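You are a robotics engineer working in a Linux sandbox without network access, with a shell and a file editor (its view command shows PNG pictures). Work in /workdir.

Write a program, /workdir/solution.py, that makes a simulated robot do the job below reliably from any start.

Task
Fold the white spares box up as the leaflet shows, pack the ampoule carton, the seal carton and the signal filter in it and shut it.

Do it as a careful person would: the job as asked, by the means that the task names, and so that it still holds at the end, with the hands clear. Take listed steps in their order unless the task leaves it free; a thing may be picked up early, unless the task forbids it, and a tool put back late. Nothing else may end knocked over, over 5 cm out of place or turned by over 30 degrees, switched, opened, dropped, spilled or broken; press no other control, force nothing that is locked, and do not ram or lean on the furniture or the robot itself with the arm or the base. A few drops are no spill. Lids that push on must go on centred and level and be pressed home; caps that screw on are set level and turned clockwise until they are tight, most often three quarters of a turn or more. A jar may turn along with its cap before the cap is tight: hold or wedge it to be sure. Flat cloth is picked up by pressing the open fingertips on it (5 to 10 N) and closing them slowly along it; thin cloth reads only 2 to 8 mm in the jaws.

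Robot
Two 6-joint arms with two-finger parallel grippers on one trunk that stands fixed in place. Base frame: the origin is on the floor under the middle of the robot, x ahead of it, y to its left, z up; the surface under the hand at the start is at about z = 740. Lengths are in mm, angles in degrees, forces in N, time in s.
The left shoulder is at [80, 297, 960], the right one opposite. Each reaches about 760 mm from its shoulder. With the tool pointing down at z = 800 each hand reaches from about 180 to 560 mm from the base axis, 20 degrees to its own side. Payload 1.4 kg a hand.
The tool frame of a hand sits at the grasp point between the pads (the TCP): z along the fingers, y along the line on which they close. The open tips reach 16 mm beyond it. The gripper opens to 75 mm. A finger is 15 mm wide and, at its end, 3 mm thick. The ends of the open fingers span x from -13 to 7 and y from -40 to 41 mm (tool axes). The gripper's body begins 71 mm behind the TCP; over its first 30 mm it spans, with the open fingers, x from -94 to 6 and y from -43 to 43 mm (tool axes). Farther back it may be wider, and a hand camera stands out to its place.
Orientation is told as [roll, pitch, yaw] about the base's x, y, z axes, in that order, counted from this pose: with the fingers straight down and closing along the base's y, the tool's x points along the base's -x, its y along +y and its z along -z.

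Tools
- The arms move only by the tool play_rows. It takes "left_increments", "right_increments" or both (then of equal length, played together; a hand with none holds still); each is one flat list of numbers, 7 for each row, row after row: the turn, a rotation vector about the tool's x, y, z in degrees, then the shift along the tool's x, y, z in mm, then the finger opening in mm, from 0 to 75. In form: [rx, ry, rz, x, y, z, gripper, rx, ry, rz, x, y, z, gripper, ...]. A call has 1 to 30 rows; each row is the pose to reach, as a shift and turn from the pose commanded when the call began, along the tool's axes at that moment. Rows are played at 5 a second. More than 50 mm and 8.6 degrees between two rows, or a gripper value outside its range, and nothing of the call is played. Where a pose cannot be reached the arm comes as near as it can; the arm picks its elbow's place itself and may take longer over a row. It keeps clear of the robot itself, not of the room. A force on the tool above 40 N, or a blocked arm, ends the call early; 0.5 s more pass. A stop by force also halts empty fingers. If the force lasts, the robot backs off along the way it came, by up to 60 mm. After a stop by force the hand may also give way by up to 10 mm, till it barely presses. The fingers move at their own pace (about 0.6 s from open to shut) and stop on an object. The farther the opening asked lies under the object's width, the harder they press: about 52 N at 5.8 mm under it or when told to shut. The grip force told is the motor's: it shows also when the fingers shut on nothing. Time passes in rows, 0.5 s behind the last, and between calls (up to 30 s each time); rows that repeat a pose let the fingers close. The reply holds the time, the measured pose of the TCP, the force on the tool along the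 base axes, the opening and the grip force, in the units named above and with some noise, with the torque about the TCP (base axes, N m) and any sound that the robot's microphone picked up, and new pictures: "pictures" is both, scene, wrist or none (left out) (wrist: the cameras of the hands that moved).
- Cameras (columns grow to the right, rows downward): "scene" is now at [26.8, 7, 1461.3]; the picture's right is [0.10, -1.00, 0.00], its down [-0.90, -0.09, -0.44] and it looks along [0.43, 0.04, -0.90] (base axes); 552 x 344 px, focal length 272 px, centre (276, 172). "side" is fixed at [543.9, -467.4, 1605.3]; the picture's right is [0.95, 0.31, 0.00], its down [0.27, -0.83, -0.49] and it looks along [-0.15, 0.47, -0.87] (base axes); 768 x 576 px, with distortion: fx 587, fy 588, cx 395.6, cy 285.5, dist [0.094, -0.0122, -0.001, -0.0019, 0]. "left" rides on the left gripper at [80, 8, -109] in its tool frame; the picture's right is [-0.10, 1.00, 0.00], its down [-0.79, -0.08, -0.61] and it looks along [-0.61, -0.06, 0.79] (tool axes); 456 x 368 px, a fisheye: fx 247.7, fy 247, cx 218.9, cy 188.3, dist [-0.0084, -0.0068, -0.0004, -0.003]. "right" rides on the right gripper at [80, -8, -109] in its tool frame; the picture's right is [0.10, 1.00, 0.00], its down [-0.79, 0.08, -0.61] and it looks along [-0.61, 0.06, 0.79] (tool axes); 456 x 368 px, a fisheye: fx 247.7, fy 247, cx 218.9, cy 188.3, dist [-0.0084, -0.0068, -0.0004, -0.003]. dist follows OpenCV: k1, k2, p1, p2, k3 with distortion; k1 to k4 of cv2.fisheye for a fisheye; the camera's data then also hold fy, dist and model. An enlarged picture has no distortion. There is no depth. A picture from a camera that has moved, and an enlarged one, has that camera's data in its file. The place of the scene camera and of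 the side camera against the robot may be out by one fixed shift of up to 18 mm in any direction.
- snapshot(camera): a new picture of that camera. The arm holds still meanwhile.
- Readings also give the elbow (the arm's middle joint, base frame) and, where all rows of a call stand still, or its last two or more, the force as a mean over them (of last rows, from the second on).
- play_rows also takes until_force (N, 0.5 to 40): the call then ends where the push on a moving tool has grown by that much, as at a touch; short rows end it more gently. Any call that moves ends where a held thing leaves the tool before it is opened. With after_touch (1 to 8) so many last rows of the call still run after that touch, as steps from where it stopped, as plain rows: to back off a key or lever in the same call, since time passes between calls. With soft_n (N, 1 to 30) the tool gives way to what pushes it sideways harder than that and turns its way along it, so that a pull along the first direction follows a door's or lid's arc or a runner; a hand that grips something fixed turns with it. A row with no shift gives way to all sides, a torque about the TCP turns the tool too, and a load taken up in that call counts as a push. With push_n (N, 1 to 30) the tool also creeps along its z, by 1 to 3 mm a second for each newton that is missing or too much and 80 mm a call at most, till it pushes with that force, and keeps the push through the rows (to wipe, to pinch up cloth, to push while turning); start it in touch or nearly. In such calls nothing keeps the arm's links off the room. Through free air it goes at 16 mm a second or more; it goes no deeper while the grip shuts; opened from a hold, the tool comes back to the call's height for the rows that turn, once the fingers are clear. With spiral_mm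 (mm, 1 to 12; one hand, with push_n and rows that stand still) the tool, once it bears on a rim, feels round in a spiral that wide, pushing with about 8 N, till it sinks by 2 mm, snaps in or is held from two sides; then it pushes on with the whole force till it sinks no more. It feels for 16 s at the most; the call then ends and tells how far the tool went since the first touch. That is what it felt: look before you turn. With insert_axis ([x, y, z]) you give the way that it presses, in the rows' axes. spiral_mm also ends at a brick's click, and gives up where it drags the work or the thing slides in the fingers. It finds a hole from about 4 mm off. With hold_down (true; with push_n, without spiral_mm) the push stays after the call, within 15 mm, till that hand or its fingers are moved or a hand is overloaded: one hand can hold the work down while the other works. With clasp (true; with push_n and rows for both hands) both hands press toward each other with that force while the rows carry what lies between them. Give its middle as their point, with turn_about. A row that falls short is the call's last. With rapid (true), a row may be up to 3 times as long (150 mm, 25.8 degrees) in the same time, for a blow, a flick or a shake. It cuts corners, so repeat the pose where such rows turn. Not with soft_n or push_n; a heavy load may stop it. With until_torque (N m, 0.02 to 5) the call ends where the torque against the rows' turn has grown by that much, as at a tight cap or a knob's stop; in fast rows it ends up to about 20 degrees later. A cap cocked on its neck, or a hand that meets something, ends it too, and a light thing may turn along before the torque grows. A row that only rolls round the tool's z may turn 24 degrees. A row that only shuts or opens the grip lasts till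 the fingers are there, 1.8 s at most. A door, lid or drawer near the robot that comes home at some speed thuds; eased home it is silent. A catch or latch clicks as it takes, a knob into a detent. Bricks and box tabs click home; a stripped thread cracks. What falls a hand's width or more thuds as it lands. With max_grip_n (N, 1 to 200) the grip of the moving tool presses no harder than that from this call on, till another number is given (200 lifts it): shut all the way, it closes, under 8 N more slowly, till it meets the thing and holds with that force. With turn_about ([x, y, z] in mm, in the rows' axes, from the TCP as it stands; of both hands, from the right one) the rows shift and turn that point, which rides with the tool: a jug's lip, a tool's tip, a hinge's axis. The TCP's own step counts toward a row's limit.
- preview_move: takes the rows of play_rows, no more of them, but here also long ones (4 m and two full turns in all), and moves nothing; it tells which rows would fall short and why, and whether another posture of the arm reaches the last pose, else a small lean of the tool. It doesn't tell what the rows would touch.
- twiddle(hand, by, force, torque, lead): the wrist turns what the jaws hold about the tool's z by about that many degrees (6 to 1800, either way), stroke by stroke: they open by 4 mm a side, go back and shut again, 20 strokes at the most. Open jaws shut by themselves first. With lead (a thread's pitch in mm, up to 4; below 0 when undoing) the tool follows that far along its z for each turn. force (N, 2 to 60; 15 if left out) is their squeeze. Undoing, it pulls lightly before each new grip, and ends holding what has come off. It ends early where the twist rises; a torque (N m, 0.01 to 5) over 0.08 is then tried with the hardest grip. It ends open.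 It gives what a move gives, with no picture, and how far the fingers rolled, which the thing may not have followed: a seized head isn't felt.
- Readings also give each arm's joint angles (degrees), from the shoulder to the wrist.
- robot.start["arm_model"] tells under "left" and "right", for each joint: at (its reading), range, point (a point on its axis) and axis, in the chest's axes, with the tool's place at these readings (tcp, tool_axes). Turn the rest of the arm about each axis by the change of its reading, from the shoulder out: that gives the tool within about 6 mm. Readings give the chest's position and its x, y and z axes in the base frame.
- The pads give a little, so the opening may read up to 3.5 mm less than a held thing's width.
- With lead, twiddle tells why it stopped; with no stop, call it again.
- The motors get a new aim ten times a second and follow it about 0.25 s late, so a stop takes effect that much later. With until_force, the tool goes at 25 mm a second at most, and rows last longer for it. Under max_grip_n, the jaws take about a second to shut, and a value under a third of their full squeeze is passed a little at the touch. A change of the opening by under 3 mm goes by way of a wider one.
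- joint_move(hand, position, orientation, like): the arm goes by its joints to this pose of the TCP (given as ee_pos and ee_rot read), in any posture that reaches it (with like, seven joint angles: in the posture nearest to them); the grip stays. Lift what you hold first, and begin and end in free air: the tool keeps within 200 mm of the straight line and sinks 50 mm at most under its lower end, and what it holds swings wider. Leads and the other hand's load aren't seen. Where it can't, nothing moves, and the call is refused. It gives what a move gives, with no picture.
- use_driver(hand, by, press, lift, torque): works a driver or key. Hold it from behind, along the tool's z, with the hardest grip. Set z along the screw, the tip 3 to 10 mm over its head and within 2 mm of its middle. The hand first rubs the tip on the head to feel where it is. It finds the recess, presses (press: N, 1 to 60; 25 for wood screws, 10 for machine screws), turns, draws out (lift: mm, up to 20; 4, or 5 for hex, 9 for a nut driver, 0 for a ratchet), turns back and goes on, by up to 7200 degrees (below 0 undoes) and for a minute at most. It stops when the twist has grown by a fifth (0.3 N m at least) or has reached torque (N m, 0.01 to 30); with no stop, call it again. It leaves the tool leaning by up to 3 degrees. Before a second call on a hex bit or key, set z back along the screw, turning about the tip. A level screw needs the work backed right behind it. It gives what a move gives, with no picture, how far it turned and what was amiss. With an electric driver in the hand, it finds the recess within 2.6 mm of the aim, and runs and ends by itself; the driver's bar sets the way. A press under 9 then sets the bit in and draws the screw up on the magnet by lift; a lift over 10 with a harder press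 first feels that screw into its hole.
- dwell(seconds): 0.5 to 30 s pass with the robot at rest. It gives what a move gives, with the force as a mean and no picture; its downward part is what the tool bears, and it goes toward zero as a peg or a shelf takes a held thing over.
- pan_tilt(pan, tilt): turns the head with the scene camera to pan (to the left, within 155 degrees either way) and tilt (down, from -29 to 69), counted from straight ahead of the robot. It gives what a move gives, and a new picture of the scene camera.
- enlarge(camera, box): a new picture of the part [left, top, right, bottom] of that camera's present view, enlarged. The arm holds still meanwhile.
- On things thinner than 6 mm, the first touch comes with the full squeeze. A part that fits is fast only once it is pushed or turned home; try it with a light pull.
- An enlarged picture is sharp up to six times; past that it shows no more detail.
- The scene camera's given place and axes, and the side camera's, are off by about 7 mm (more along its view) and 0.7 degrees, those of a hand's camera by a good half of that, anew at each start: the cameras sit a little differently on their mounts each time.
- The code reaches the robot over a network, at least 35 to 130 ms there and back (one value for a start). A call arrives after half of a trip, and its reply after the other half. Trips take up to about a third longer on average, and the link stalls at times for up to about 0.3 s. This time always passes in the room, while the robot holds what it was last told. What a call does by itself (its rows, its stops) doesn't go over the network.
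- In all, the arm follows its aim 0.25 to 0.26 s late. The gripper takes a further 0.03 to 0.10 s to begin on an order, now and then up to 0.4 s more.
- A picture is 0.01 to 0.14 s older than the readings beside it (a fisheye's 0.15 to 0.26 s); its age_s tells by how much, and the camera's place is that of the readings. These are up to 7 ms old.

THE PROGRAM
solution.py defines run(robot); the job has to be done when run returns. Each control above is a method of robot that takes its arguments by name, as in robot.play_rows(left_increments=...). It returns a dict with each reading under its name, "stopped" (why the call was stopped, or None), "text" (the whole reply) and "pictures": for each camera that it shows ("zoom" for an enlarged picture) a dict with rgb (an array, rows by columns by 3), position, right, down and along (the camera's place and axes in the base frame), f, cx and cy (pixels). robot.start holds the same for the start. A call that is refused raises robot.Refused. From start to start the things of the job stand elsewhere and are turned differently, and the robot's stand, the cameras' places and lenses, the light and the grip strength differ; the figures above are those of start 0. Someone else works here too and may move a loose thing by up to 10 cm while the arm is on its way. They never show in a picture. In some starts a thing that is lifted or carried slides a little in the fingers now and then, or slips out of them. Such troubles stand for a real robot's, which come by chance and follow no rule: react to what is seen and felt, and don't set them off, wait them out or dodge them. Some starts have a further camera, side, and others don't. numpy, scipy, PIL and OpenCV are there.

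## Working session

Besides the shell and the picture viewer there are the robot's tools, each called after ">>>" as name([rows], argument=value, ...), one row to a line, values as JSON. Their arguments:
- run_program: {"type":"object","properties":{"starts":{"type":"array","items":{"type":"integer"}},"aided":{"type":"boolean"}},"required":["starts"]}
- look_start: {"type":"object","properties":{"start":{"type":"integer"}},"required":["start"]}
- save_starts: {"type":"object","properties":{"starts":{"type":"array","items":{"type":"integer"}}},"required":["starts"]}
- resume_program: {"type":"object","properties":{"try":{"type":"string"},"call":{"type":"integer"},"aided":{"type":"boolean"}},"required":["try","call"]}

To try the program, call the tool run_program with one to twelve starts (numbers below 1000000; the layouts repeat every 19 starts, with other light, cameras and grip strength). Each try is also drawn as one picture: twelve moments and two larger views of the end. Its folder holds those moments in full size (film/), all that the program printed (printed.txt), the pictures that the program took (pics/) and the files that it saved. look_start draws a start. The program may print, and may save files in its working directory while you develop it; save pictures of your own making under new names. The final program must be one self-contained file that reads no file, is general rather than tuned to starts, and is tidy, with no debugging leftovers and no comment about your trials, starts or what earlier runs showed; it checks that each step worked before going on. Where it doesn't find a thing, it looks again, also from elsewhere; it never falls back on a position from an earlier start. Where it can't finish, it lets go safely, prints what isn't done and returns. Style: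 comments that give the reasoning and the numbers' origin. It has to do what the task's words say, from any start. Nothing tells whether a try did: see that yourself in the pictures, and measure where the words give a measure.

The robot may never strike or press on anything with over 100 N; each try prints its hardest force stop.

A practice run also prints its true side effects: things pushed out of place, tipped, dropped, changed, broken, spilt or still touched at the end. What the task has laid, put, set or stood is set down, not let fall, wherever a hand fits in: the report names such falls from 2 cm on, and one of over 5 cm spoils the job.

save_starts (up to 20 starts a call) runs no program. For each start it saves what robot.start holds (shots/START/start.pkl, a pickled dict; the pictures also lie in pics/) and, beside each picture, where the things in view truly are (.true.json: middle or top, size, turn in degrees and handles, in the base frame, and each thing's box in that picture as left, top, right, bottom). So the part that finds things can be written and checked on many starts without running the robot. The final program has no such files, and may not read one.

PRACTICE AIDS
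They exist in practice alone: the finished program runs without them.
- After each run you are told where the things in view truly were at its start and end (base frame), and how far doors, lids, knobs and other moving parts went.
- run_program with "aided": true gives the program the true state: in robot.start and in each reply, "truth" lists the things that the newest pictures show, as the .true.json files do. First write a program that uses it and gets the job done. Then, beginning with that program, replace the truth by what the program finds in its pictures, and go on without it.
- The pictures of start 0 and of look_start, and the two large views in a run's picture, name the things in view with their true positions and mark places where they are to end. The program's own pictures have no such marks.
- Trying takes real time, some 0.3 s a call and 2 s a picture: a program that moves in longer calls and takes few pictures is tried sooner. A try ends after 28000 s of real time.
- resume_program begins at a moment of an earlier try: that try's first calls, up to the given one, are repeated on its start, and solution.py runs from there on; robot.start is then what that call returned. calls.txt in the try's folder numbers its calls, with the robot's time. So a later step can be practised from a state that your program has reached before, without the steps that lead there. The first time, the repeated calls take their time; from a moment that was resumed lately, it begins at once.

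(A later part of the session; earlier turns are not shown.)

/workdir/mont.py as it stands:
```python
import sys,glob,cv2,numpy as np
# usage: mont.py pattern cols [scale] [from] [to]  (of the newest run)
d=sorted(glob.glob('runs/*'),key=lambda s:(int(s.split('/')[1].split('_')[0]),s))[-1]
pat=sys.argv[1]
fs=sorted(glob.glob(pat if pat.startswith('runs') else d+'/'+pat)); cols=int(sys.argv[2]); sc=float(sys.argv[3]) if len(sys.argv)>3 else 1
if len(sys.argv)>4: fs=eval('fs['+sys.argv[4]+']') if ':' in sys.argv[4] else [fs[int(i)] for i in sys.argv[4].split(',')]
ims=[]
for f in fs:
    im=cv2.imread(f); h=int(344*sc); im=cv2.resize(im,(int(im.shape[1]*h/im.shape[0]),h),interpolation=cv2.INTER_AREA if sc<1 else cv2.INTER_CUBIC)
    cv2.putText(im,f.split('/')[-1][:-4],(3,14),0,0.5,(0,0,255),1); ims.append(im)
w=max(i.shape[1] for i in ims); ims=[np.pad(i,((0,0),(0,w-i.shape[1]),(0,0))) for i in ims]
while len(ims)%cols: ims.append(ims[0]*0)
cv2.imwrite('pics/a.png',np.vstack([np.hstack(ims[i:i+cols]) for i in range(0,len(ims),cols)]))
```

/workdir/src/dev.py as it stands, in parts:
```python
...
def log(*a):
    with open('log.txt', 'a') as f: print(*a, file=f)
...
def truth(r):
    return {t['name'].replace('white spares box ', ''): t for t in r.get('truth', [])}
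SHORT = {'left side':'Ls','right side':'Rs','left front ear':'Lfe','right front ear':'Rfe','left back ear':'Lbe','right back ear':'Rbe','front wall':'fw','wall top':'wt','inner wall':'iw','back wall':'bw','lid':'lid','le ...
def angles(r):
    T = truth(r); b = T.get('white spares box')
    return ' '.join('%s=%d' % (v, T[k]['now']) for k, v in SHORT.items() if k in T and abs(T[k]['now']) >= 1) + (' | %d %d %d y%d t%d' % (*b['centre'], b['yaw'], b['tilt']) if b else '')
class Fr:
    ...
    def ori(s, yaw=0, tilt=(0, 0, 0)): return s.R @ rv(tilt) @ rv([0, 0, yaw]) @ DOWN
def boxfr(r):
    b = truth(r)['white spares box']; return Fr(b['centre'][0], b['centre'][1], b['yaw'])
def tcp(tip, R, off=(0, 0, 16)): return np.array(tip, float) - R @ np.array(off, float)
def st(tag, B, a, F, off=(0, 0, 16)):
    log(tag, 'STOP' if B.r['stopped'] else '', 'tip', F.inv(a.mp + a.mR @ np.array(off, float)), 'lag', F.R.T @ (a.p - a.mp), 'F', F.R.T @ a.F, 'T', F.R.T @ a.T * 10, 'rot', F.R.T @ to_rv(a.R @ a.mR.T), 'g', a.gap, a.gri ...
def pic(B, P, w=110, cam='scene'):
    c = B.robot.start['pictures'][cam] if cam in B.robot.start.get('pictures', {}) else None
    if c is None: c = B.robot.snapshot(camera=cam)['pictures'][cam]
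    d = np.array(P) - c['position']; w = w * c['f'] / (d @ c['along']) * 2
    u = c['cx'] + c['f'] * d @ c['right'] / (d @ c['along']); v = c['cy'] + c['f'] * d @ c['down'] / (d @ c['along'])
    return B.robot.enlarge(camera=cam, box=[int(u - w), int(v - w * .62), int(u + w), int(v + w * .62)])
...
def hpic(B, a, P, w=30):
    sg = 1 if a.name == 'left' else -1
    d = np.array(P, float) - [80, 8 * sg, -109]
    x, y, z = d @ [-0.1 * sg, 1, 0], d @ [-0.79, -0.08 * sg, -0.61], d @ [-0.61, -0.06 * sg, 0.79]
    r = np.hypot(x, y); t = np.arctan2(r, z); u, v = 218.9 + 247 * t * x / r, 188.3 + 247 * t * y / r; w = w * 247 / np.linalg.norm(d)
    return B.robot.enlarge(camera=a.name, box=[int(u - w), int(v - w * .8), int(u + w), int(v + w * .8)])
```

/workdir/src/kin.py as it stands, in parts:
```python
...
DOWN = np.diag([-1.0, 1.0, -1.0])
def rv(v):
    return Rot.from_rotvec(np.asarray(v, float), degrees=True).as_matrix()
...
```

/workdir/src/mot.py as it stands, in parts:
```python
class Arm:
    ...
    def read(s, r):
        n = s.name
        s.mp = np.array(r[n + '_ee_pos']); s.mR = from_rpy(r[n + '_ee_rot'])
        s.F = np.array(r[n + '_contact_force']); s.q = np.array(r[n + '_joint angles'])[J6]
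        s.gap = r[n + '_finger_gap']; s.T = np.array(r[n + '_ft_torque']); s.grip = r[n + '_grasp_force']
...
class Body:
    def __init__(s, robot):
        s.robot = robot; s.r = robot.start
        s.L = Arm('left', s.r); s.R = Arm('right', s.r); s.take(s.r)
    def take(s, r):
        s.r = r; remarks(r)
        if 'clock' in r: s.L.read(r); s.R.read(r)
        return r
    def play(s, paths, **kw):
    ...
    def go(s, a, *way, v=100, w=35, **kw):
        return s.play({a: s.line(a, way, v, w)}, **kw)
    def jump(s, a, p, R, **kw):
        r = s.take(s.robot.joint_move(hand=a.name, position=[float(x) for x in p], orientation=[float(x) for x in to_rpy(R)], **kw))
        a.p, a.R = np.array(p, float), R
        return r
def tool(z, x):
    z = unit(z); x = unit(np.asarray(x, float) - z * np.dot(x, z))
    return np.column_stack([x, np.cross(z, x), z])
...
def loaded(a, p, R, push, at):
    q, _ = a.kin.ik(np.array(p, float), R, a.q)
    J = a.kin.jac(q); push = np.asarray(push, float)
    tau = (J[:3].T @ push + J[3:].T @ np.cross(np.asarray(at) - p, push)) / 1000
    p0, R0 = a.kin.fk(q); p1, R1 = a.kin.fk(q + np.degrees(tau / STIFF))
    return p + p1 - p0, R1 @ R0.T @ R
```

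View /workdir/start0/pics/000_scene.png

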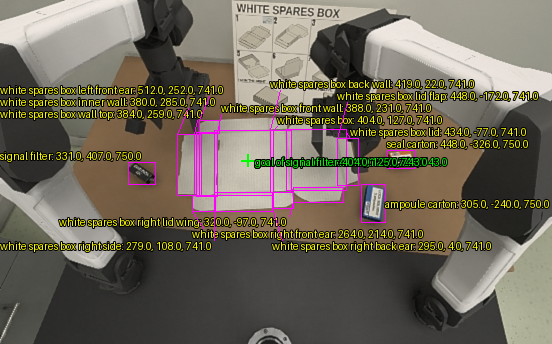

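```bash
cd /workdir
ls shots/16 shots/16/pics; python3 -c "
import json
d=json.load(open('shots/16/pics/000_scene.true.json'))
for t in (d if isinstance(d,list) else d['things']): print(json.dumps(t))
"; ls runs/028_start16 runs/028_start16/*|head -40
```

```text
shots/16:
pics
start.pkl

shots/16/pics:
000_left.json
000_left.png
000_left.true.json
000_right.json
000_right.png
000_right.true.json
000_scene.json
000_scene.png
000_scene.true.json
000_side.json
000_side.png
000_side.true.json
{"name": "white spares box", "centre": [379.0, -60.0, 741.0], "size": [203.0, 163.0, 3.0], "yaw": -2.0, "tilt": 0, "foot_top_z": [740.0, 743.0], "box": [259, 165, 320, 231]}
{"name": "ampoule carton", "centre": [331.0, -437.0, 750.0], "size": [92.0, 48.0, 20.0], "yaw": -107.0, "tilt": 0, "foot_top_z": [740.0, 760.0], "box": [405, 188, 442, 213]}
{"name": "white spares box inside", "top": [379.0, -58.0, 743.0], "size": [176.0, 126.0], "yaw": -2.0}
{"name": "seal carton", "centre": [614.0, -366.0, 750.0], "size": [62.0, 42.0, 20.0], "yaw": -179.0, "tilt": 0, "foot_top_z": [740.0, 760.0], "box": [373, 119, 382, 134]}
{"name": "signal filter", "centre": [469.0, 313.0, 750.0], "size": [94.0, 30.0, 20.0], "yaw": 12.0, "tilt": 0, "foot_top_z": [740.0, 760.0], "box": [154, 162, 168, 190]}
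{"name": "white spares box inner wall", "centre": [374.0, -219.0, 741.0], "handles": [[373.0, -235.0, 741.0]], "moves": "turns", "axis": [-1.0, 0.03, 0.0], "pivot": [374.0, -196.0, 741.0], "now": -0.0, "shut_open": [90.0, 0.0], "box": [330, 165, 357, 226]}
{"name": "white spares box wall top", "centre": [374.0, -193.0, 741.0], "moves": "turns", "axis": [-1.0, 0.03, 0.0], "pivot": [375.0, -189.0, 741.0], "now": -0.0, "shut_open": [90.0, 0.0], "box": [328, 165, 340, 227]}
{"name": "white spares box lid flap", "centre": [389.0, 243.0, 741.0], "handles": [[390.0, 255.0, 741.0]], "moves": "turns", "axis": [1.0, -0.03, 0.0], "pivot": [389.0, 223.0, 741.0], "now": 0.0, "shut_open": [90.0, 0.0], "box": [171, 172, 193, 230]}
{"name": "white spares box left front ear", "centre": [250.0, -163.0, 741.0], "handles": [[259.0, -186.0, 741.0]], "moves": "turns", "axis": [-1.0, 0.03, 0.0], "pivot": [250.0, -133.0, 741.0], "now": -0.0, "shut_open": [90.0, 0.0], "box": [319, 228, 343, 245]}
{"name": "white spares box front wall", "centre": [375.0, -165.0, 741.0], "moves": "turns", "axis": [-1.0, 0.03, 0.0], "pivot": [376.0, -141.0, 741.0], "now": -0.0, "shut_open": [90.0, 0.0], "box": [312, 164, 339, 229]}
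{"name": "white spares box left side", "centre": [253.0, -55.0, 741.0], "moves": "turns", "axis": [0.03, 1.0, 0.0], "pivot": [278.0, -56.0, 741.0], "now": 0.0, "shut_open": [90.0, 0.0], "box": [261, 228, 322, 248]}
{"name": "white spares box right front ear", "centre": [501.0, -171.0, 741.0], "handles": [[496.0, -194.0, 741.0]], "moves": "turns", "axis": [-1.0, 0.03, 0.0], "pivot": [503.0, -142.0, 741.0], "now": -0.0, "shut_open": [90.0, 0.0], "box": [310, 152, 330, 164]}
{"name": "white spares box lid", "centre": [386.0, 147.0, 741.0], "moves": "turns", "axis": [1.0, -0.03, 0.0], "pivot": [384.0, 70.0, 741.0], "now": 0.0, "shut_open": [90.0, 0.0], "box": [185, 168, 244, 232]}
{"name": "white spares box left lid wing", "centre": [271.0, 154.0, 741.0], "handles": [[258.0, 165.0, 741.0]], "moves": "turns", "axis": [0.03, 1.0, 0.0], "pivot": [289.0, 150.0, 741.0], "now": 0.0, "shut_open": [90.0, 0.0], "box": [188, 230, 240, 246]}
{"name": "white spares box right side", "centre": [505.0, -64.0, 741.0], "moves": "turns", "axis": [-0.03, -1.0, 0.0], "pivot": [480.0, -63.0, 741.0], "now": 0.0, "shut_open": [90.0, 0.0], "box": [260, 152, 312, 166]}
{"name": "white spares box right lid wing", "centre": [502.0, 146.0, 741.0], "handles": [[516.0, 156.0, 741.0]], "moves": "turns", "axis": [-0.03, -1.0, 0.0], "pivot": [483.0, 143.0, 741.0], "now": 0.0, "shut_open": [90.0, 0.0], "box": [196, 158, 242, 170]}
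runs/028_start16/calls.txt
runs/028_start16/film.png
runs/028_start16/log.txt
runs/028_start16/printed.txt
runs/028_start16/rec.pkl
runs/028_start16/solution.py

runs/028_start16:
calls.txt
film
film.png
log.txt
pics
printed.txt
rec.pkl
solution.py

runs/028_start16/film:
00_0s.png
01_13s.png
02_24s.png
03_42s.png
04_60s.png
05_76s.png
06_86s.png
07_103s.png
08_124s.png
09_187s.png
10_229s.png
11_275s.png

runs/028_start16/pics:
000_left.json
000_left.png
000_right.json
000_right.png
000_scene.json
000_scene.png
000_side.json
000_side.png
```

```bash
cd /workdir; head -8 runs/028_start16/calls.txt | cut -c1-200; tail -2 runs/028_start16/calls.txt | cut -c1-200; cat geo.py rect.py; python3 -c "
import pickle
s=pickle.load(open('shots/16/start.pkl','rb')); print(s.keys()); print(s['arm_model']['left']); print({k:v for k,v in s['pictures']['left'].items() if k!='rgb'})"
```

```text
1 1.1 s joint_move
2 2.1 s joint_move
3 2.2 s snapshot
4 5.4 s play_rows
5 7.4 s play_rows
6 8.8 s play_rows
7 10.2 s play_rows
8 11.0 s play_rows
108 254.2 s dwell
109 274.9 s dwell
import json,glob,pickle
import numpy as np, collections
acc=collections.defaultdict(list)
for s in range(19):
    T={}
    for f in glob.glob(f'shots/{s}/pics/*.true.json'):
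        for t in json.load(open(f))['things']:
            T[t['name']]=t
    b=T['white spares box']; c=np.array(b['centre']); 
    # refine yaw
    P='white spares box '
    far=[T[P+n]['centre'] for n in ('lid flap','lid') if P+n in T]
    d=np.array(far[0])-c
    a=np.arctan2(d[1],d[0])-np.pi/2
    R=np.array([[np.cos(a),-np.sin(a),0],[np.sin(a),np.cos(a),0],[0,0,1]])
    for n,t in T.items():
        if n.startswith(P):
            for k in ('centre','pivot','top'):
                if k in t: acc[n[len(P):],k].append(R.T@(np.array(t[k])-c))
            if 'handles' in t: acc[n[len(P):],'handle'].append(R.T@(np.array(t['handles'][0])-c))
            if 'axis' in t: acc[n[len(P):],'axis'].append(R.T@np.array(t['axis']))
for k in sorted(acc): print(k,len(acc[k]),np.round(np.mean(acc[k],0),1))
import cv2,json,numpy as np
d='runs/004_start0/pics/'
def rect(i,c,a,S=3):
    im=cv2.imread(d+'%03d_zoom.png'%i); C=json.load(open(d+'%03d_zoom.json'%i))
    v,u=np.meshgrid(np.arange(-200*S,340*S)/S,np.arange(-170*S,170*S)/S)
    ca,sa=np.cos(a),np.sin(a)
    P=np.stack([c[0]+ca*u-sa*v,c[1]+sa*u+ca*v,u*0+743],-1)-C['position']
    z=P@C['along']
    return cv2.remap(im,(C['cx']+C['f']*(P@C['right'])/z-.5).astype('f4'),(C['cy']+C['f']*(P@C['down'])/z-.5).astype('f4'),cv2.INTER_CUBIC)
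out=None
for i in (8,10,11,12,13,14):
    try: r=rect(i,(404,127),np.radians(-171.4))
    except Exception as e: print(i,e); continue
    if i==8: continue
    if out is None: out=r
    else:
        m=cv2.erode((r.sum(2)>0).astype('u1'),np.ones((9,9)))>0
        out[m]=r[m]
cv2.imwrite('pics/a.png',out)
dict_keys(['stopped', 'text', 'clock', 'left_ee_pos', 'left_ee_rot', 'left_contact_force', 'left_ft_torque', 'left_finger_gap', 'left_grasp_force', 'left_joint angles', 'left_elbow', 'right_ee_pos', 'right_ee_rot', 'right_contact_force', 'right_ft_torque', 'right_finger_gap', 'right_grasp_force', 'right_joint angles', 'right_elbow', 'chest position', 'chest axes', 'head pan, tilt', 'pictures', 'arm_model'])
{'at': [-22.35, 25.58, 0.0, 79.5, 73.72, 90.94, -22.25], 'range': [[-148.0, 173.0], [-88.0, 118.0], [0.0, 0.0], [2.0, 175.0], [-88.0, 88.0], [2.0, 178.0], [-118.0, 118.0]], 'point': [[60.0, 300.0, -40.9], [78.5, 307.6, 0.0], [78.5, 307.6, 0.0], [183.9, 350.9, 238.1], [417.2, 446.8, 232.3], [455.1, 462.5, 159.1], [419.0, 448.3, 123.0]], 'axis': [[0.0, 0.0, -1.0], [-0.3803, 0.9249, 0.0], [0.0, 0.0, 0.0], [-0.3803, 0.9249, 0.0], [-0.3803, 0.9249, 0.0], [0.9247, 0.3802, 0.0209], [-0.013, -0.0232, 0.9996]], 'slides': [False, False, False, False, False, False, False], 'tcp': [376.8, 451.2, -8.5], 'tool_axes': [[-0.9999, -0.0017, -0.0131], [-0.002, 0.9997, 0.0231], [0.013, 0.0232, -0.9996]]}
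{'position': array([ 294.8,  456.3, 1059.8]), 'right': array([0.0956, 0.9951, 0.0223]), 'down': array([ 0.779 , -0.0888,  0.6207]), 'along': array([ 0.6197, -0.0421, -0.7838]), 'f': 247.7, 'cx': 218.9, 'cy': 188.3, 'fy': 247.0, 'dist': array([-0.0084, -0.0068, -0.0004, -0.003 ]), 'model': 'fisheye', 'age_s': 0.208}
```

```bash
cd /workdir; cat >> src/dev.py <<'E'
class Count:
    def __init__(s, robot, n=0): s._r = robot; s.n = n
    def __getattr__(s, k):
        f = getattr(s._r, k)
        if k in ('start', 'Refused'): return f
        def call(**kw):
            s.n += 1; return f(**kw)
        return call
def mark(B, name):
    import pickle
    d = dict(n=B.robot.n, model=B.model, arms={a.name: (a.p, a.R, a.g) for a in (B.L, B.R)}, mem=B.mem, truth=B.r.get('truth'))
    with open('mark_%s.pkl' % name, 'wb') as f: pickle.dump(d, f)
    log('MARK', name, B.robot.n, B.r.get('clock'))
def staged(robot, stages):
    import pickle, base64
    robot = Count(robot); skip = None
    if RESUME:
        skip, d = RESUME[0], pickle.loads(base64.b64decode(RESUME[1]))
        robot.n = d['n']; st = dict(robot.start); st['arm_model'] = d['model']
        if 'clock' not in st: st = dict(robot.dwell(seconds=.5), arm_model=d['model'])
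        B = Body(robot, st); B.mem = d['mem']
        for a in (B.L, B.R): a.p, a.R, a.g = d['arms'][a.name]
        if 'truth' not in B.r or not B.r['truth']: B.r['truth'] = d['truth']
    else: B = Body(robot, robot.start); B.mem = {}
    for f in stages:
        if skip and f.__name__ != skip: continue
        if not skip: mark(B, f.__name__)
        skip = None
        f(B)
    mark(B, 'end')
E
python3 - <<'E'
import re
s=open('/workdir/src/mot.py').read()
s=s.replace("""    def __init__(s, robot):
        s.robot = robot; s.r = robot.start
""","""    def __init__(s, robot, st):
        s.robot = robot; s.r = st; s.model = st['arm_model']
""")
open('/workdir/src/mot.py','w').write(s)
E
cat > mk <<'E'
#!/usr/bin/env python3
# usage: mk [file...] [RUNNUMBER:mark[:stage]]
import sys,glob,base64,pickle,os
os.chdir('/workdir')
fs=[a for a in sys.argv[1:] if ':' not in a] or ['exp.py']; res='RESUME = None\n'
for a in sys.argv[1:]:
    if ':' in a:
        n,m,*stg=a.split(':'); d=glob.glob('runs/%03d_*'%int(n))[0]; b=open(d+'/mark_%s.pkl'%m,'rb').read()
        res='RESUME = (%r, %r)\n'%(stg[0] if stg else m,base64.b64encode(b).decode()); print('try',d,'call',pickle.loads(b)['n'])
src=''.join(open(f).read() for f in ['src/kin.py','src/mot.py','src/dev.py']+fs)+res
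compile(src,'solution.py','exec'); open('solution.py','w').write(src)
E
cat > exp.py <<'E'
UP=np.array([0,0,1.])
def ang(B,k): return truth(B.r)[{v:k for k,v in SHORT.items()}[k]]['now']
def crease(B,a,name,hu,hv,e0,length,xs,goal,N=26,Fa=7,G=14,d1=10):
    F=boxfr(B.r); H=F(hu,hv,0); e=F.R@np.array([*e0,0.]); ax=np.cross(UP,e); x=ax*np.sign(ax@F.R@np.array([*xs,0.]))
    R0=tool(-UP,x); sg=np.sign(R0[:,1]@e)
    def pose(d,h,lean,g,N=0,share=0,Fa=0,at=1):
        Rt=rv(ax*lean)@R0; P=H+e*d+UP*h
        return (*loaded(a,tcp(P,Rt,(0,at*sg*g/2,16)),Rt,-N*UP+Fa*e,P-at*e*share*g),g)
    def tip(at=1): t=a.mp+a.mR@[0,at*sg*a.gap/2,16]-H; return np.array([t@e,t[2]])
    def leans(): return np.degrees(np.arcsin(-a.mR[:,2]@e))
    def s(tag): log(name,tag,B.r['clock'],'lean %.1f'%leans(),tip(),'N %.0f Fe %.0f'%(a.F[2],a.F@e),'g',a.gap,a.grip,name,ang(B,name),angles(B.r).split('|')[1])
    g=length+d1+3; o=-length-12
    B.go(a,(a.p+UP*(850-a.p[2]),None,g),(pose(o,90,-9,g,at=-1)),v=200,w=42,max_grip_n=200)
    B.go(a,pose(o,12,-9,g,at=-1),pose(o,0,-9,g,at=-1),pose(o,0,-9,g,N=5,at=-1),v=80)
    h0=tip(-1)[1]
    B.go(a,pose(-length+2,h0,-9,g,N=3,Fa=2,at=-1),v=40)
    o=tip(-1)[0]; lean=-2.5
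    for i in range(6):
        B.go(a,pose(o,h0-1,lean,g,N=N,share=.6,Fa=2,at=-1),v=60)
        sh=(a.T@ax/(a.F[2]*g/2000)+1)/2
        if .22<sh<.6: break
        lean+=(sh-.4)*4
    s('down%d'%i)
    d,h=tip(); g-=3.2; d-=1.6
    B.go(a,pose(d,h,lean,g,N=N,share=.4,Fa=4))
    d,h=tip()
    B.go(a,pose(d,h,lean+1,g,N=N,Fa=Fa-2,share=.1))
    for l in (8,14,20,28,36):
        d,h=tip()[0]*.3+d*.7,tip()[1]
        B.go(a,(*pose(d,h,lean+l,a.gap,N=N,Fa=Fa)[:2],0),w=5,max_grip_n=G)
        if a.gap<length-12 or B.r['stopped']: break
    s('roll')
    want=goal/.58+13
    for stage in range(9):
        d,h=tip(); l=leans(); g=a.gap; done=g<length-15
        B.play({a:[pose(d,h,l,gg,N=n) for gg,n in ((min(75,g+8),16),(min(75,g+20),14),(min(75,g+35),12),(75,8))]})
        B.go(a,pose(d,h,lean+8,75,N=8),pose(d,h+8,lean+5,75)); s('open')
        th=ang(B,name)
        if th>goal-2.5: break
        if done and th>goal-12: want+=(goal-th)/.58
        F=boxfr(B.r); H=F(hu,hv,0)
        d=min(length+2,75-length*np.cos(np.radians(th))-6); g=75
        B.go(a,pose(d,10,lean+3,g),pose(d,0,lean+3,g),pose(d,0,lean+3,g,N=20),v=60)
        d,h=tip(); lam=np.radians(30)
        def theta(g):
            x,y=d-g*np.cos(lam),g*np.sin(lam)+3
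            return 180-np.degrees(np.arctan2(y,x)-1.5/np.hypot(x,y))
        sp=np.arange(0,60.); top=180-np.degrees(np.arctan2(sp*np.cos(lam),d+sp*np.sin(lam)))[np.argmax(np.hypot(sp*np.cos(lam),d+sp*np.sin(lam))>length)]
        gs=np.arange(0,75.); gt=float(gs[np.argmin(abs(theta(gs)-min(want,top-8 if d<length-4 else 180)))])
        log('  d %.0f top %.0f want %.0f gt %.0f'%(d,top,want,gt))
        for l in (4,12,20,26,32):
            if l>26 and a.gap>gt+15: break
            d,h=tip()[0]*.3+d*.7,tip()[1]
            B.go(a,(*pose(d,h,lean+l,a.gap,N=24,Fa=4 if a.gap>gt+8 else 0)[:2],gt if l>12 else max(gt,35)),w=8 if a.gap>gt+8 else 20,max_grip_n=13)
            s('  roll')
            if B.r['stopped']: break
    B.go(a,pose(d,70,lean+5,75),max_grip_n=200); s('away')
def carry(B,a,u,v,xs,x,y,yaw):
    F=boxfr(B.r); G=Fr(x,y,yaw); T=tool(-UP,[*xs,0])
    B.go(a,(F(u,v,90),F.R@T,45),(F(u,v,38),None,45),(None,None,0),(None,None,0),v=150,max_grip_n=200)
    B.go(a,(G(u,v,40),G.R@T,0),(G(u,v,38),None,0),v=80)
    B.go(a,(None,None,45),(None,None,45),(G(u,v,100),None,45)); log('carried',angles(B.r))
def press(B,a,P,R,g,N=20):
    B.go(a,(a.p+UP*max(0,850-a.p[2]),None,g),(tcp(P+UP*90,R),R,g),(tcp(P+UP*15,R),R,g),v=200,w=42,max_grip_n=200)
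    B.go(a,(tcp(P,R),R,g),(*loaded(a,tcp(P,R),R,-UP*N,P),g),v=60); log('press',a.F)
def release(B,a,P=None):
    B.go(a,(a.mp+UP*5,a.mR,None),(a.mp+UP*100,None,None),*([(P,DOWN,None)] if P is not None else []),v=150)
def ear(B,a,name,su,sv,yaw0,lag,top=150,r=33):
    F=boxfr(B.r); C=F(su*101.5,sv*78,0); sense=su*sv
    def pose(phi,h,g):
        Q=rv(UP*sense*phi); yaw=yaw0+sense*max(phi,lag)
        return (C+Q@F.R@[0,sv*r,0]+UP*h,F.ori(yaw),g)
    B.go(a,(a.p+UP*max(0,850-a.p[2]),None,36),pose(0,100,36),pose(0,44,36),v=150,w=42,max_grip_n=200)
    hpic(B,a,(0,0,16),60)
    B.play({a:[pose(p,44,36 if p<lag else 0) for p in np.arange(0,top+1,7.5)]+[pose(top,44,0)]*5}); log(name,B.r['clock'],a.F,a.T*10,angles(B.r))
    hpic(B,a,(0,0,16),60)
    B.play({a:[pose(p,44,0) for p in np.arange(top,79,-7.5)]+[pose(82,44,30)]*2+[pose(82,70,30),pose(82,100,30)]}); log(name,'free',angles(B.r))
def s_near(B):
    L,R=B.L,B.R
    B.jump(L,[330,400,900],DOWN); B.jump(R,[330,-300,900],DOWN)
    B.take(B.robot.snapshot(camera='scene'))
    crease(B,R,'Ls',-101.5,0,(1,0),48,(0,-1),87)
def s_move(B):
    carry(B,B.R,-101.5,-20,(0,-1),340,-70,0)
def s_far(B):
    crease(B,B.R,'Rs',101.5,-50,(-1,0),48,(0,-1),87)
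    carry(B,B.R,101.5,-20,(0,-1),360,-60,0)
def s_fears(B):
    L,R=B.L,B.R; F=boxfr(B.r)
    B.go(R,([330,-300,880],DOWN,None),v=200)
    press(B,L,F(0,105,3),F.ori(0,(-15,0,0)),0)
    ear(B,R,'Lfe',-1,-1,-90,20); ear(B,R,'Rfe',1,-1,90,0)
    release(B,L,[330,300,880])
def s_bears(B):
    L,R=B.L,B.R; F=boxfr(B.r)
    press(B,R,F(0,-105,3),F.ori(0,(15,0,0)),0)
    ear(B,L,'Lbe',-1,1,90,35); ear(B,L,'Rbe',1,1,-90,0)
    release(B,R,[330,-300,880]); B.go(L,([330,300,880],DOWN,None),v=200)
    B.take(pic(B,F(0,0,0),110)); B.take(pic(B,F(0,0,0),110,'side'))
def run(robot): staged(robot,[s_near,s_move,s_far,s_fears,s_bears])
E
./mk
```

```text
(no output)
```

>>> run_program(starts=[16], aided=true)

```text
start 16: the program ran to its end; ended at 325 s after 203 calls; force stops 0; side effects: none; picture: runs/029_start16/film.png
truly, at the start (base frame, mm): white spares box middle [379.0, -60.0, 741.0], turned -2.0 degrees; ampoule carton middle [331.0, -437.0, 750.0], turned -107.0 degrees; white spares box inside top [379.0, -58.0, 743.0], turned -2.0 degrees; seal carton middle [614.0, -366.0, 750.0], turned -179.0 degrees; signal filter middle [469.0, 313.0, 750.0], turned 12.0 degrees; white spares box inner wall middle [374.0, -219.0, 741.0], turned to -0.0 degrees (shut 90.0, open 0.0); white spares box wall top middle [374.0, -193.0, 741.0], turned to -0.0 degrees (shut 90.0, open 0.0); white spares box lid flap middle [389.0, 243.0, 741.0], turned to 0.0 degrees (shut 90.0, open 0.0); white spares box left front ear middle [250.0, -163.0, 741.0], turned to -0.0 degrees (shut 90.0, open 0.0); white spares box front wall middle [375.0, -165.0, 741.0], turned to -0.0 degrees (shut 90.0, open 0.0); white spares box left side middle [253.0, -55.0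, 741.0], turned to 0.0 degrees (shut 90.0, open 0.0); white spares box right front ear middle [501.0, -171.0, 741.0], turned to -0.0 degrees (shut 90.0, open 0.0); white spares box lid middle [386.0, 147.0, 741.0], turned to 0.0 degrees (shut 90.0, open 0.0); white spares box left lid wing middle [271.0, 154.0, 741.0], turned to 0.0 degrees (shut 90.0, open 0.0); white spares box right side middle [505.0, -64.0, 741.0], turned to 0.0 degrees (shut 90.0, open 0.0); white spares box right lid wing middle [502.0, 146.0, 741.0], turned to 0.0 degrees (shut 90.0, open 0.0)
truly, at the end (base frame, mm): white spares box middle [330.0, -50.0, 742.0], turned -3.0 degrees; ampoule carton middle [331.0, -437.0, 750.0], turned -107.0 degrees; white spares box inside top [330.0, -48.0, 743.0], turned -3.0 degrees; seal carton middle [614.0, -366.0, 750.0], turned -179.0 degrees; signal filter middle [469.0, 313.0, 750.0], turned 12.0 degrees; white spares box lid flap middle [347.0, 252.0, 742.0], turned to 0.0 degrees (shut 90.0, open 0.0); white spares box inner wall middle [321.0, -210.0, 742.0], turned to 0.1 degrees (shut 90.0, open 0.0); white spares box wall top middle [323.0, -183.0, 742.0], turned to 0.5 degrees (shut 90.0, open 0.0); white spares box front wall middle [324.0, -156.0, 742.0], turned to 0.1 degrees (shut 90.0, open 0.0); white spares box lid middle [342.0, 156.0, 741.0], turned to 0.1 degrees (shut 90.0, open 0.0); white spares box left front ear middle [248.0, -128.0, 770.0], turned to 81.6 degrees (shut 90.0, open 0.0); white spares box left lid wing middle [227.0, 165.0, 742.0], turned to 0.1 degrees (shut 90.0, open 0.0); white spares box right front ear middle [450.0, -164.0, 742.0], turned to 1.3 degrees (shut 90.0, open 0.0); white spares box right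 lid wing middle [457.0, 153.0, 742.0], turned to 0.3 degrees (shut 90.0, open 0.0); white spares box back wall middle [336.0, 56.0, 742.0], turned to -0.1 degrees (shut 90.0, open 0.0); white spares box left back ear middle [255.0, 37.0, 770.0], turned to 81.5 degrees (shut 90.0, open 0.0)
truly, parts that move: white spares box inner wall turns from 90 (shut) to 0 (open) degrees: -0 at the start, -0 to 0.1 on the way, 0.1 at the end; white spares box wall top turns from 90 (shut) to 0 (open) degrees: -0 at the start, -0 to 0.5 on the way, 0.5 at the end; white spares box lid flap turns from 90 (shut) to 0 (open) degrees: 0 at the start, 0 to 0 on the way, 0 at the end; white spares box left front ear turns from 90 (shut) to 0 (open) degrees: -0 at the start, -8.8 to 151.7 on the way, 81.6 at the end; white spares box front wall turns from 90 (shut) to 0 (open) degrees: -0 at the start, -0.1 to 0.3 on the way, 0.1 at the end; white spares box left side turns from 90 (shut) to 0 (open) degrees: 0 at the start, 0 to 140.4 on the way, 79.5 at the end; white spares box right front ear turns from 90 (shut) to 0 (open) degrees: -0 at the start, -0 to 1.3 on the way, 1.3 at the end; white spares box lid turns from 90 (shut) to 0 (open) degrees: 0 at the start, -0.1 to 0.1 on the way, 0.1 at the end
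```

```bash
cd /workdir; ./lg2
```

```text
MARK s_near 0 0.0
 > taken
Ls down2 11.8 lean 2.1 [15.9 -0.1] N 29 Fe -5 g 60.9 0.1 Ls 0.1 379 -60 741 y-2 t0
Ls roll 21.3 lean 37.1 [14.2 12.2] N 25 Fe -9 g 50.8 8.9 Ls 40.8 380 -59 741 y-2 t0
Ls open 24.7 lean 6.5 [13.8 17.6] N -2 Fe 0 g 74.4 0.1 Ls 15.9 381 -59 741 y-2 t0
 d 20 top 140 want 163 gt 14
Ls roll 27.9 lean 3.7 [19.5 0.5] N 22 Fe -2 g 61.8 16.3 Ls 16.0 380 -59 741 y-2 t0
Ls roll 29.1 lean 12.6 [19.4 3.7] N 24 Fe -4 g 60.3 8.7 Ls 28.5 380 -59 741 y-2 t0
Ls roll 30.8 lean 20.6 [19. 6.5] N 24 Fe -6 g 58.6 7.8 Ls 39.3 380 -59 741 y-2 t0
Ls roll 31.9 lean 27.1 [17.2 9. ] N 22 Fe -4 g 55.0 9.0 Ls 47.3 380 -59 741 y-1 t0
Ls open 34.9 lean 6.7 [16.8 15.1] N -2 Fe 2 g 75.2 0.1 Ls 19.0 380 -59 741 y-1 t0
 d 22 top 144 want 163 gt 16
Ls roll 37.9 lean 3.9 [22.8 0.4] N 22 Fe -5 g 64.1 11.0 Ls 19.0 379 -59 741 y-2 t0
Ls roll 39.6 lean 12.8 [22.5 3.4] N 24 Fe -5 g 62.6 11.3 Ls 32.1 379 -59 741 y-2 t0
Ls roll 41.3 lean 20.5 [22.5 6.4] N 25 Fe -5 g 60.2 9.2 Ls 43.3 380 -59 741 y-2 t0
Ls roll 42.5 lean 26.8 [20.6 8.9] N 23 Fe -6 g 56.4 7.8 Ls 51.7 380 -59 741 y-2 t0
Ls open 45.5 lean 7.0 [19.4 13.4] N -1 Fe -1 g 75.2 0.0 Ls 21.6 380 -59 741 y-2 t0
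 d 22 top 144 want 163 gt 16
Ls roll 48.4 lean 3.7 [23.5 0.2] N 23 Fe -5 g 64.0 11.6 Ls 21.6 379 -59 741 y-1 t0
Ls roll 50.1 lean 12.2 [23.2 3.3] N 24 Fe -5 g 62.5 12.6 Ls 34.3 379 -59 741 y-1 t0
Ls roll 51.9 lean 20.9 [21.9 6.3] N 25 Fe -9 g 58.5 9.4 Ls 46.9 379 -59 741 y-1 t0
Ls roll 53.6 lean 27.4 [20. 9.] N 22 Fe -7 g 54.6 8.4 Ls 55.3 379 -59 741 y-1 t0
Ls open 56.5 lean 6.8 [18.6 13.3] N -1 Fe 0 g 74.8 0.2 Ls 24.8 379 -59 741 y-1 t0
 d 24 top 145 want 163 gt 16
Ls roll 59.6 lean 3.8 [24.9 0.8] N 22 Fe -2 g 63.7 10.8 Ls 25.1 379 -58 741 y-1 t0
Ls roll 61.3 lean 12.3 [24.7 3.1] N 24 Fe -6 g 61.8 10.2 Ls 38.0 379 -58 741 y-1 t0
Ls roll 62.5 lean 20.3 [23.6 6.4] N 23 Fe -7 g 57.6 9.5 Ls 50.1 379 -58 741 y-1 t0
Ls roll 63.7 lean 27.1 [22.1 9.3] N 23 Fe -6 g 53.8 7.8 Ls 59.4 379 -58 741 y-1 t0
Ls open 66.7 lean 7.1 [20.8 13.7] N -2 Fe 2 g 74.0 0.0 Ls 27.5 379 -58 741 y-1 t0
 d 24 top 145 want 163 gt 16
Ls roll 69.7 lean 4.0 [25. 0.4] N 23 Fe -5 g 63.1 11.8 Ls 27.7 379 -58 741 y-1 t0
Ls roll 71.4 lean 12.5 [24.7 3.5] N 24 Fe -6 g 61.0 8.6 Ls 40.8 379 -58 741 y-1 t0
Ls roll 72.6 lean 20.7 [24.1 6.4] N 24 Fe -6 g 57.0 8.2 Ls 53.6 379 -58 741 y-1 t0
Ls roll 73.9 lean 27.4 [21.2 9.3] N 24 Fe -8 g 51.9 8.6 Ls 62.4 379 -58 741 y-1 t0
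Ls open 76.8 lean 6.9 [20.3 14.3] N -2 Fe 2 g 74.8 0.0 Ls 29.5 379 -58 741 y-1 t0
 d 26 top 148 want 163 gt 17
Ls roll 79.8 lean 3.7 [26.9 0.3] N 23 Fe -4 g 64.4 11.5 Ls 29.6 378 -58 741 y-1 t0
Ls roll 81.5 lean 12.1 [25.5 3.6] N 24 Fe -8 g 52.7 3.5 Ls 58.2 378 -58 741 y-1 t0
Ls roll 82.9 lean 18.8 [25.8 6.6] N 24 Fe -7 g 30.6 0.1 Ls 93.4 378 -58 741 y-1 t0
Ls roll 84.0 lean 25.6 [26. 9.6] N 23 Fe -8 g 18.8 7.9 Ls 121.2 378 -58 741 y-1 t0
Ls roll 85.2 lean 32.6 [25.8 12.4] N 24 Fe -4 g 18.2 3.9 Ls 123.4 378 -58 741 y-1 t0
Ls open 88.2 lean 6.9 [23.9 18. ] N -0 Fe -1 g 75.0 0.0 Ls 63.5 378 -58 741 y-1 t0
 d 44 top 173 want 163 gt 16
Ls roll 91.5 lean 3.4 [43.6 0.2] N 20 Fe -2 g 55.7 0.0 Ls 69.8 378 -58 741 y-1 t0
Ls roll 92.8 lean 11.1 [43.4 3.5] N 23 Fe -2 g 40.6 13.8 Ls 103.1 378 -58 741 y-1 t0
Ls roll 94.5 lean 20.5 [43.2 7.3] N 23 Fe -2 g 31.5 9.2 Ls 135.2 378 -58 741 y-1 t0
Ls roll 96.4 lean 28.4 [34.9 11.4] N 21 Fe -3 g 20.1 5.9 Ls 140.4 378 -58 741 y-1 t0
Ls roll 97.6 lean 35.0 [30.5 13.1] N 22 Fe -3 g 16.8 6.9 Ls 138.3 378 -58 741 y-1 t0
Ls open 100.8 lean 6.8 [31.1 18.6] N -1 Fe 4 g 74.8 0.0 Ls 77.2 378 -58 741 y-1 t0
 d 48 top 179 want 180 gt 0
Ls roll 103.9 lean 3.4 [47.2 0.1] N 21 Fe -1 g 58.6 0.1 Ls 77.1 377 -57 741 y-1 t0
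Ls roll 105.1 lean 11.3 [46.4 3.4] N 24 Fe -8 g 43.3 9.2 Ls 116.2 377 -57 741 y-1 t0
Ls roll 106.5 lean 20.3 [47.1 7.2] N 25 Fe -2 g 35.9 8.5 Ls 135.4 377 -57 741 y-1 t0
Ls roll 107.7 lean 26.7 [46.8 9.4] N 23 Fe -7 g 32.0 7.3 Ls 137.7 377 -57 741 y-1 t0
Ls open 110.7 lean 6.9 [45.9 13.7] N -2 Fe 4 g 74.5 0.1 Ls 78.2 377 -57 741 y-1 t0
 d 48 top 180 want 195 gt 0
Ls roll 113.7 lean 3.5 [49. 0.1] N 22 Fe -6 g 58.1 0.1 Ls 78.1 376 -57 741 y-1 t0
Ls roll 115.0 lean 11.3 [48.5 3.4] N 24 Fe -7 g 45.4 8.5 Ls 115.4 376 -57 741 y-1 t0
Ls roll 116.7 lean 20.0 [48.7 6.7] N 23 Fe -4 g 37.6 8.9 Ls 135.6 376 -57 741 y-1 t0
Ls roll 117.9 lean 26.5 [47.6 9.8] N 22 Fe -4 g 32.2 7.2 Ls 138.6 376 -57 741 y-1 t0
Ls away 119.9 lean 6.6 [48.9 67.7] N -0 Fe 2 g 74.4 0.1 Ls 79.2 384 -58 742 y-1 t0
MARK s_move 82 119.9
carried Ls=79 | 342 -65 742 y2 t0
MARK s_far 85 125.7
Rs down5 137.2 lean -7.3 [14.1 5.1] N 26 Fe -2 g 61.5 0.0 Rs 0.1 338 -65 741 y1 t0
Rs roll 141.4 lean -3.4 [16.8 0.8] N 26 Fe -3 g 20.6 0.0 Rs 0.1 338 -65 741 y1 t0
Rs open 144.2 lean -2.6 [17.3 8.8] N -1 Fe 4 g 74.8 0.2 Rs 0.1 337 -64 742 y1 t0
 d 20 top 140 want 163 gt 14
Rs roll 147.7 lean -6.0 [20. 4.2] N 24 Fe -3 g 56.4 4.8 Rs -0.0 337 -64 741 y1 t0
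Rs roll 148.7 lean 2.4 [20.5 -0.2] N 22 Fe -5 g 40.7 0.1 Rs 0.0 338 -64 741 y1 t0
Rs roll 150.1 lean 9.9 [19.6 -4.3] N 20 Fe -2 g 15.7 0.1 Rs 0.1 339 -64 741 y1 t0
Rs roll 151.8 lean 18.6 [17.2 -7.7] N 22 Fe -1 g 13.3 0.1 Rs 0.1 339 -64 741 y1 t0
Rs roll 152.6 lean 24.1 [17.1 -9.8] N 23 Fe 0 g 12.9 0.0 Rs 0.1 339 -64 741 y1 t0
Rs open 155.6 lean -2.3 [16.3 4.6] N 2 Fe 3 g 75.0 0.1 Rs 0.1 339 -63 741 y1 t0
 d 23 top 144 want 163 gt 16
Rs roll 159.3 lean -5.8 [23.6 4.6] N 24 Fe 3 g 57.1 4.9 Rs -0.0 339 -63 741 y1 t0
Rs roll 160.7 lean 2.0 [23. 0.6] N 24 Fe -1 g 35.5 0.1 Rs 0.2 340 -63 741 y1 t0
Rs roll 161.9 lean 10.1 [24.2 -4.5] N 24 Fe 1 g 17.3 0.0 Rs 0.2 341 -63 741 y1 t0
Rs roll 163.6 lean 18.5 [21.3 -7.4] N 22 Fe 0 g 15.9 0.2 Rs 0.2 341 -63 741 y1 t0
Rs roll 164.4 lean 24.6 [21.5 -9.7] N 22 Fe -1 g 15.8 0.0 Rs 0.2 341 -63 741 y1 t0
Rs open 167.4 lean -1.8 [19.7 5.6] N 0 Fe 5 g 75.1 0.1 Rs 0.2 341 -63 741 y1 t0
 d 22 top 143 want 163 gt 16
Rs roll 170.8 lean -5.7 [23.2 4.7] N 23 Fe 1 g 58.8 2.7 Rs 0.0 342 -63 741 y1 t0
Rs roll 171.9 lean 2.1 [24.1 0.2] N 22 Fe -2 g 41.2 0.1 Rs 0.1 342 -63 741 y1 t0
Rs roll 173.1 lean 9.8 [23.6 -4.5] N 22 Fe -2 g 19.7 0.0 Rs 0.2 343 -62 741 y1 t0
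Rs roll 174.8 lean 18.1 [19.7 -6.4] N 24 Fe 3 g 15.0 0.2 Rs 0.2 343 -62 741 y1 t0
Rs roll 175.6 lean 24.0 [21. -9.6] N 24 Fe -0 g 14.9 0.0 Rs 0.2 343 -62 741 y1 t0
Rs open 178.6 lean -2.0 [18.8 4.6] N 1 Fe 3 g 74.8 0.0 Rs 0.2 343 -62 741 y1 t0
 d 22 top 143 want 163 gt 15
Rs roll 182.4 lean -5.9 [21.7 4.6] N 24 Fe 3 g 53.8 6.7 Rs -0.1 344 -62 741 y1 t0
Rs roll 183.7 lean 1.6 [23.6 -0.4] N 23 Fe -3 g 34.6 0.0 Rs 0.1 344 -62 741 y1 t0
Rs roll 184.9 lean 10.1 [23.6 -4.6] N 22 Fe -1 g 16.5 0.1 Rs 0.1 345 -62 741 y1 t0
Rs roll 186.1 lean 18.6 [19.8 -7. ] N 24 Fe 1 g 15.5 0.0 Rs 0.1 345 -62 741 y1 t0
Rs roll 187.0 lean 24.0 [20.9 -9.8] N 20 Fe -1 g 14.0 0.1 Rs 0.1 345 -62 741 y1 t0
Rs open 190.0 lean -2.0 [17.8 4.2] N 3 Fe 7 g 74.9 0.1 Rs 0.1 345 -62 741 y1 t0
 d 22 top 143 want 163 gt 15
Rs roll 193.5 lean -5.8 [22.5 4.6] N 24 Fe 3 g 56.1 4.1 Rs -0.0 346 -62 741 y1 t0
Rs roll 194.7 lean 2.0 [23.2 0.3] N 22 Fe 0 g 37.3 0.1 Rs 0.1 347 -62 741 y1 t0
Rs roll 196.1 lean 10.2 [23.4 -4.4] N 22 Fe -3 g 16.1 0.0 Rs 0.2 347 -61 741 y1 t0
Rs roll 197.3 lean 18.3 [21.3 -7.6] N 22 Fe -1 g 14.8 0.0 Rs 0.2 347 -61 741 y1 t0
Rs roll 198.1 lean 24.1 [21.3 -9.8] N 22 Fe 1 g 14.6 0.1 Rs 0.2 347 -61 741 y1 t0
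Rs open 201.1 lean -2.4 [19.7 4.5] N 2 Fe 5 g 74.8 0.0 Rs 0.2 347 -61 741 y1 t0
 d 22 top 143 want 163 gt 15
Rs roll 205.6 lean -5.8 [19.6 4.2] N 22 Fe 1 g 46.2 5.6 Rs -0.0 348 -61 741 y1 t0
Rs roll 207.4 lean 3.2 [20.1 -0.1] N 22 Fe 0 g 34.7 0.1 Rs 0.0 348 -61 741 y1 t0
Rs roll 208.6 lean 10.5 [21.3 -4.6] N 22 Fe -3 g 17.1 0.2 Rs 0.1 348 -61 741 y1 t0
Rs roll 209.9 lean 18.5 [18.7 -7.9] N 23 Fe -3 g 15.7 0.0 Rs 0.1 349 -61 741 y1 t0
Rs roll 211.3 lean 24.7 [ 18.5 -10.1] N 22 Fe -0 g 17.5 0.1 Rs 0.1 349 -61 741 y1 t0
Rs open 214.3 lean -1.7 [15.7 5.2] N 1 Fe 1 g 74.3 0.0 Rs 0.1 349 -61 741 y1 t0
 d 22 top 143 want 163 gt 15
Rs roll 217.8 lean -5.9 [23. 4.8] N 24 Fe 3 g 57.8 6.6 Rs -0.0 349 -60 741 y1 t0
Rs roll 218.8 lean 2.0 [23.5 0.4] N 24 Fe -1 g 41.6 0.2 Rs 0.1 350 -60 741 y1 t0
Rs roll 220.0 lean 10.0 [23.4 -4.4] N 23 Fe -4 g 20.5 0.0 Rs 0.1 351 -60 741 y1 t0
Rs roll 221.9 lean 18.1 [19.6 -6.7] N 23 Fe 1 g 14.6 0.1 Rs 0.2 351 -60 741 y1 t0
Rs roll 222.7 lean 23.8 [21.3 -9.9] N 22 Fe -0 g 14.5 0.2 Rs 0.2 351 -60 741 y1 t0
Rs open 225.6 lean -2.1 [17.8 4.5] N 2 Fe 2 g 74.6 0.0 Rs 0.2 351 -60 741 y1 t0
 d 22 top 143 want 163 gt 15
Rs roll 229.0 lean -5.8 [23.7 4.1] N 24 Fe -4 g 58.9 2.1 Rs -0.0 352 -60 741 y1 t0
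Rs roll 230.4 lean 1.7 [22.7 0.5] N 23 Fe 2 g 36.6 0.1 Rs 0.1 353 -60 741 y1 t0
Rs roll 231.4 lean 10.5 [24.2 -4.6] N 23 Fe -3 g 22.3 0.1 Rs 0.2 353 -59 741 y1 t0
Rs roll 232.6 lean 17.6 [21.3 -7. ] N 22 Fe 0 g 15.2 0.1 Rs 0.2 353 -59 741 y2 t0
Rs roll 233.4 lean 24.1 [21.4 -9.5] N 22 Fe -1 g 14.9 0.0 Rs 0.2 353 -59 741 y2 t0
Rs open 236.4 lean -1.8 [19.5 6.5] N 0 Fe 6 g 75.0 0.0 Rs 0.2 353 -59 741 y1 t0
 d 22 top 143 want 163 gt 15
Rs roll 239.7 lean -5.9 [23.4 4.7] N 23 Fe 5 g 59.6 4.5 Rs 0.0 353 -59 741 y1 t0
Rs roll 241.2 lean 1.9 [22.4 0.3] N 22 Fe -1 g 36.5 0.1 Rs 0.1 354 -59 741 y1 t0
Rs roll 242.5 lean 9.8 [24.2 -4.7] N 23 Fe -0 g 15.6 0.1 Rs 0.2 355 -59 741 y1 t0
Rs roll 243.7 lean 18.0 [21.2 -7.8] N 23 Fe 0 g 13.9 0.0 Rs 0.2 355 -59 741 y2 t0
Rs roll 244.5 lean 24.3 [21.2 -9.9] N 22 Fe -1 g 13.9 0.1 Rs 0.2 355 -59 741 y2 t0
Rs away 247.1 lean -2.4 [20.9 72.6] N -0 Fe 0 g 75.0 0.0 Rs 0.3 329 -58 741 y-2 t0
carried Ls=78 | 329 -58 741 y-2 t0
MARK s_fears 173 252.8
press [ 1.3 -1. 20.7]
Lfe 270.3 [-0.1 -3.9 4.4] [ 0.1 -0.1 0.2] Ls=85 Lfe=151 | 329 -58 741 y-2 t0
Lfe free Ls=79 Lfe=81 | 329 -58 741 y-2 t0
Rfe 283.4 [-0.7 0.7 -0.7] [ 0.4 0. -0.1] | 329 -58 741 y-2 t0
Rfe free | 329 -58 741 y-2 t0
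MARK s_bears 187 290.5
press [-1. 0.9 19.8]
Lbe 303.2 [ 0.1 -4.1 -1.9] [ 7.6 -0.6 1.6] Ls=89 Lfe=81 Rfe=1 Lbe=151 | 330 -50 741 y-3 t0
Lbe free Ls=79 Lfe=81 Rfe=1 Lbe=81 | 330 -50 742 y-3 t0
Rbe 316.3 [-0.2 -0.6 0.1] [-0.3 0.1 -0.4] Ls=79 Lfe=81 Rfe=1 Lbe=81 | 330 -50 742 y-3 t0
Rbe free Ls=79 Lfe=81 Rfe=1 | 330 -50 742 y-3 t0
MARK end 203 None
```

```bash
cd /workdir
ls runs/029_start16/pics | tr '\n' ' '; python3 mont.py 'pics/*zoom.png' 4 1
```

```text
000_left.json 000_left.png 000_right.json 000_right.png 000_scene.json 000_scene.png 000_side.json 000_side.png 003_scene.json 003_scene.png 212_zoom.json 212_zoom.png 214_zoom.json 214_zoom.png 217_zoom.json 217_zoom.png 220_zoom.json 220_zoom.png 226_zoom.json 226_zoom.png 229_zoom.json 229_zoom.png 232_zoom.json 232_zoom.png 234_zoom.json 234_zoom.png 239_zoom.json 239_zoom.png 240_zoom.json 240_zoom.png 
```

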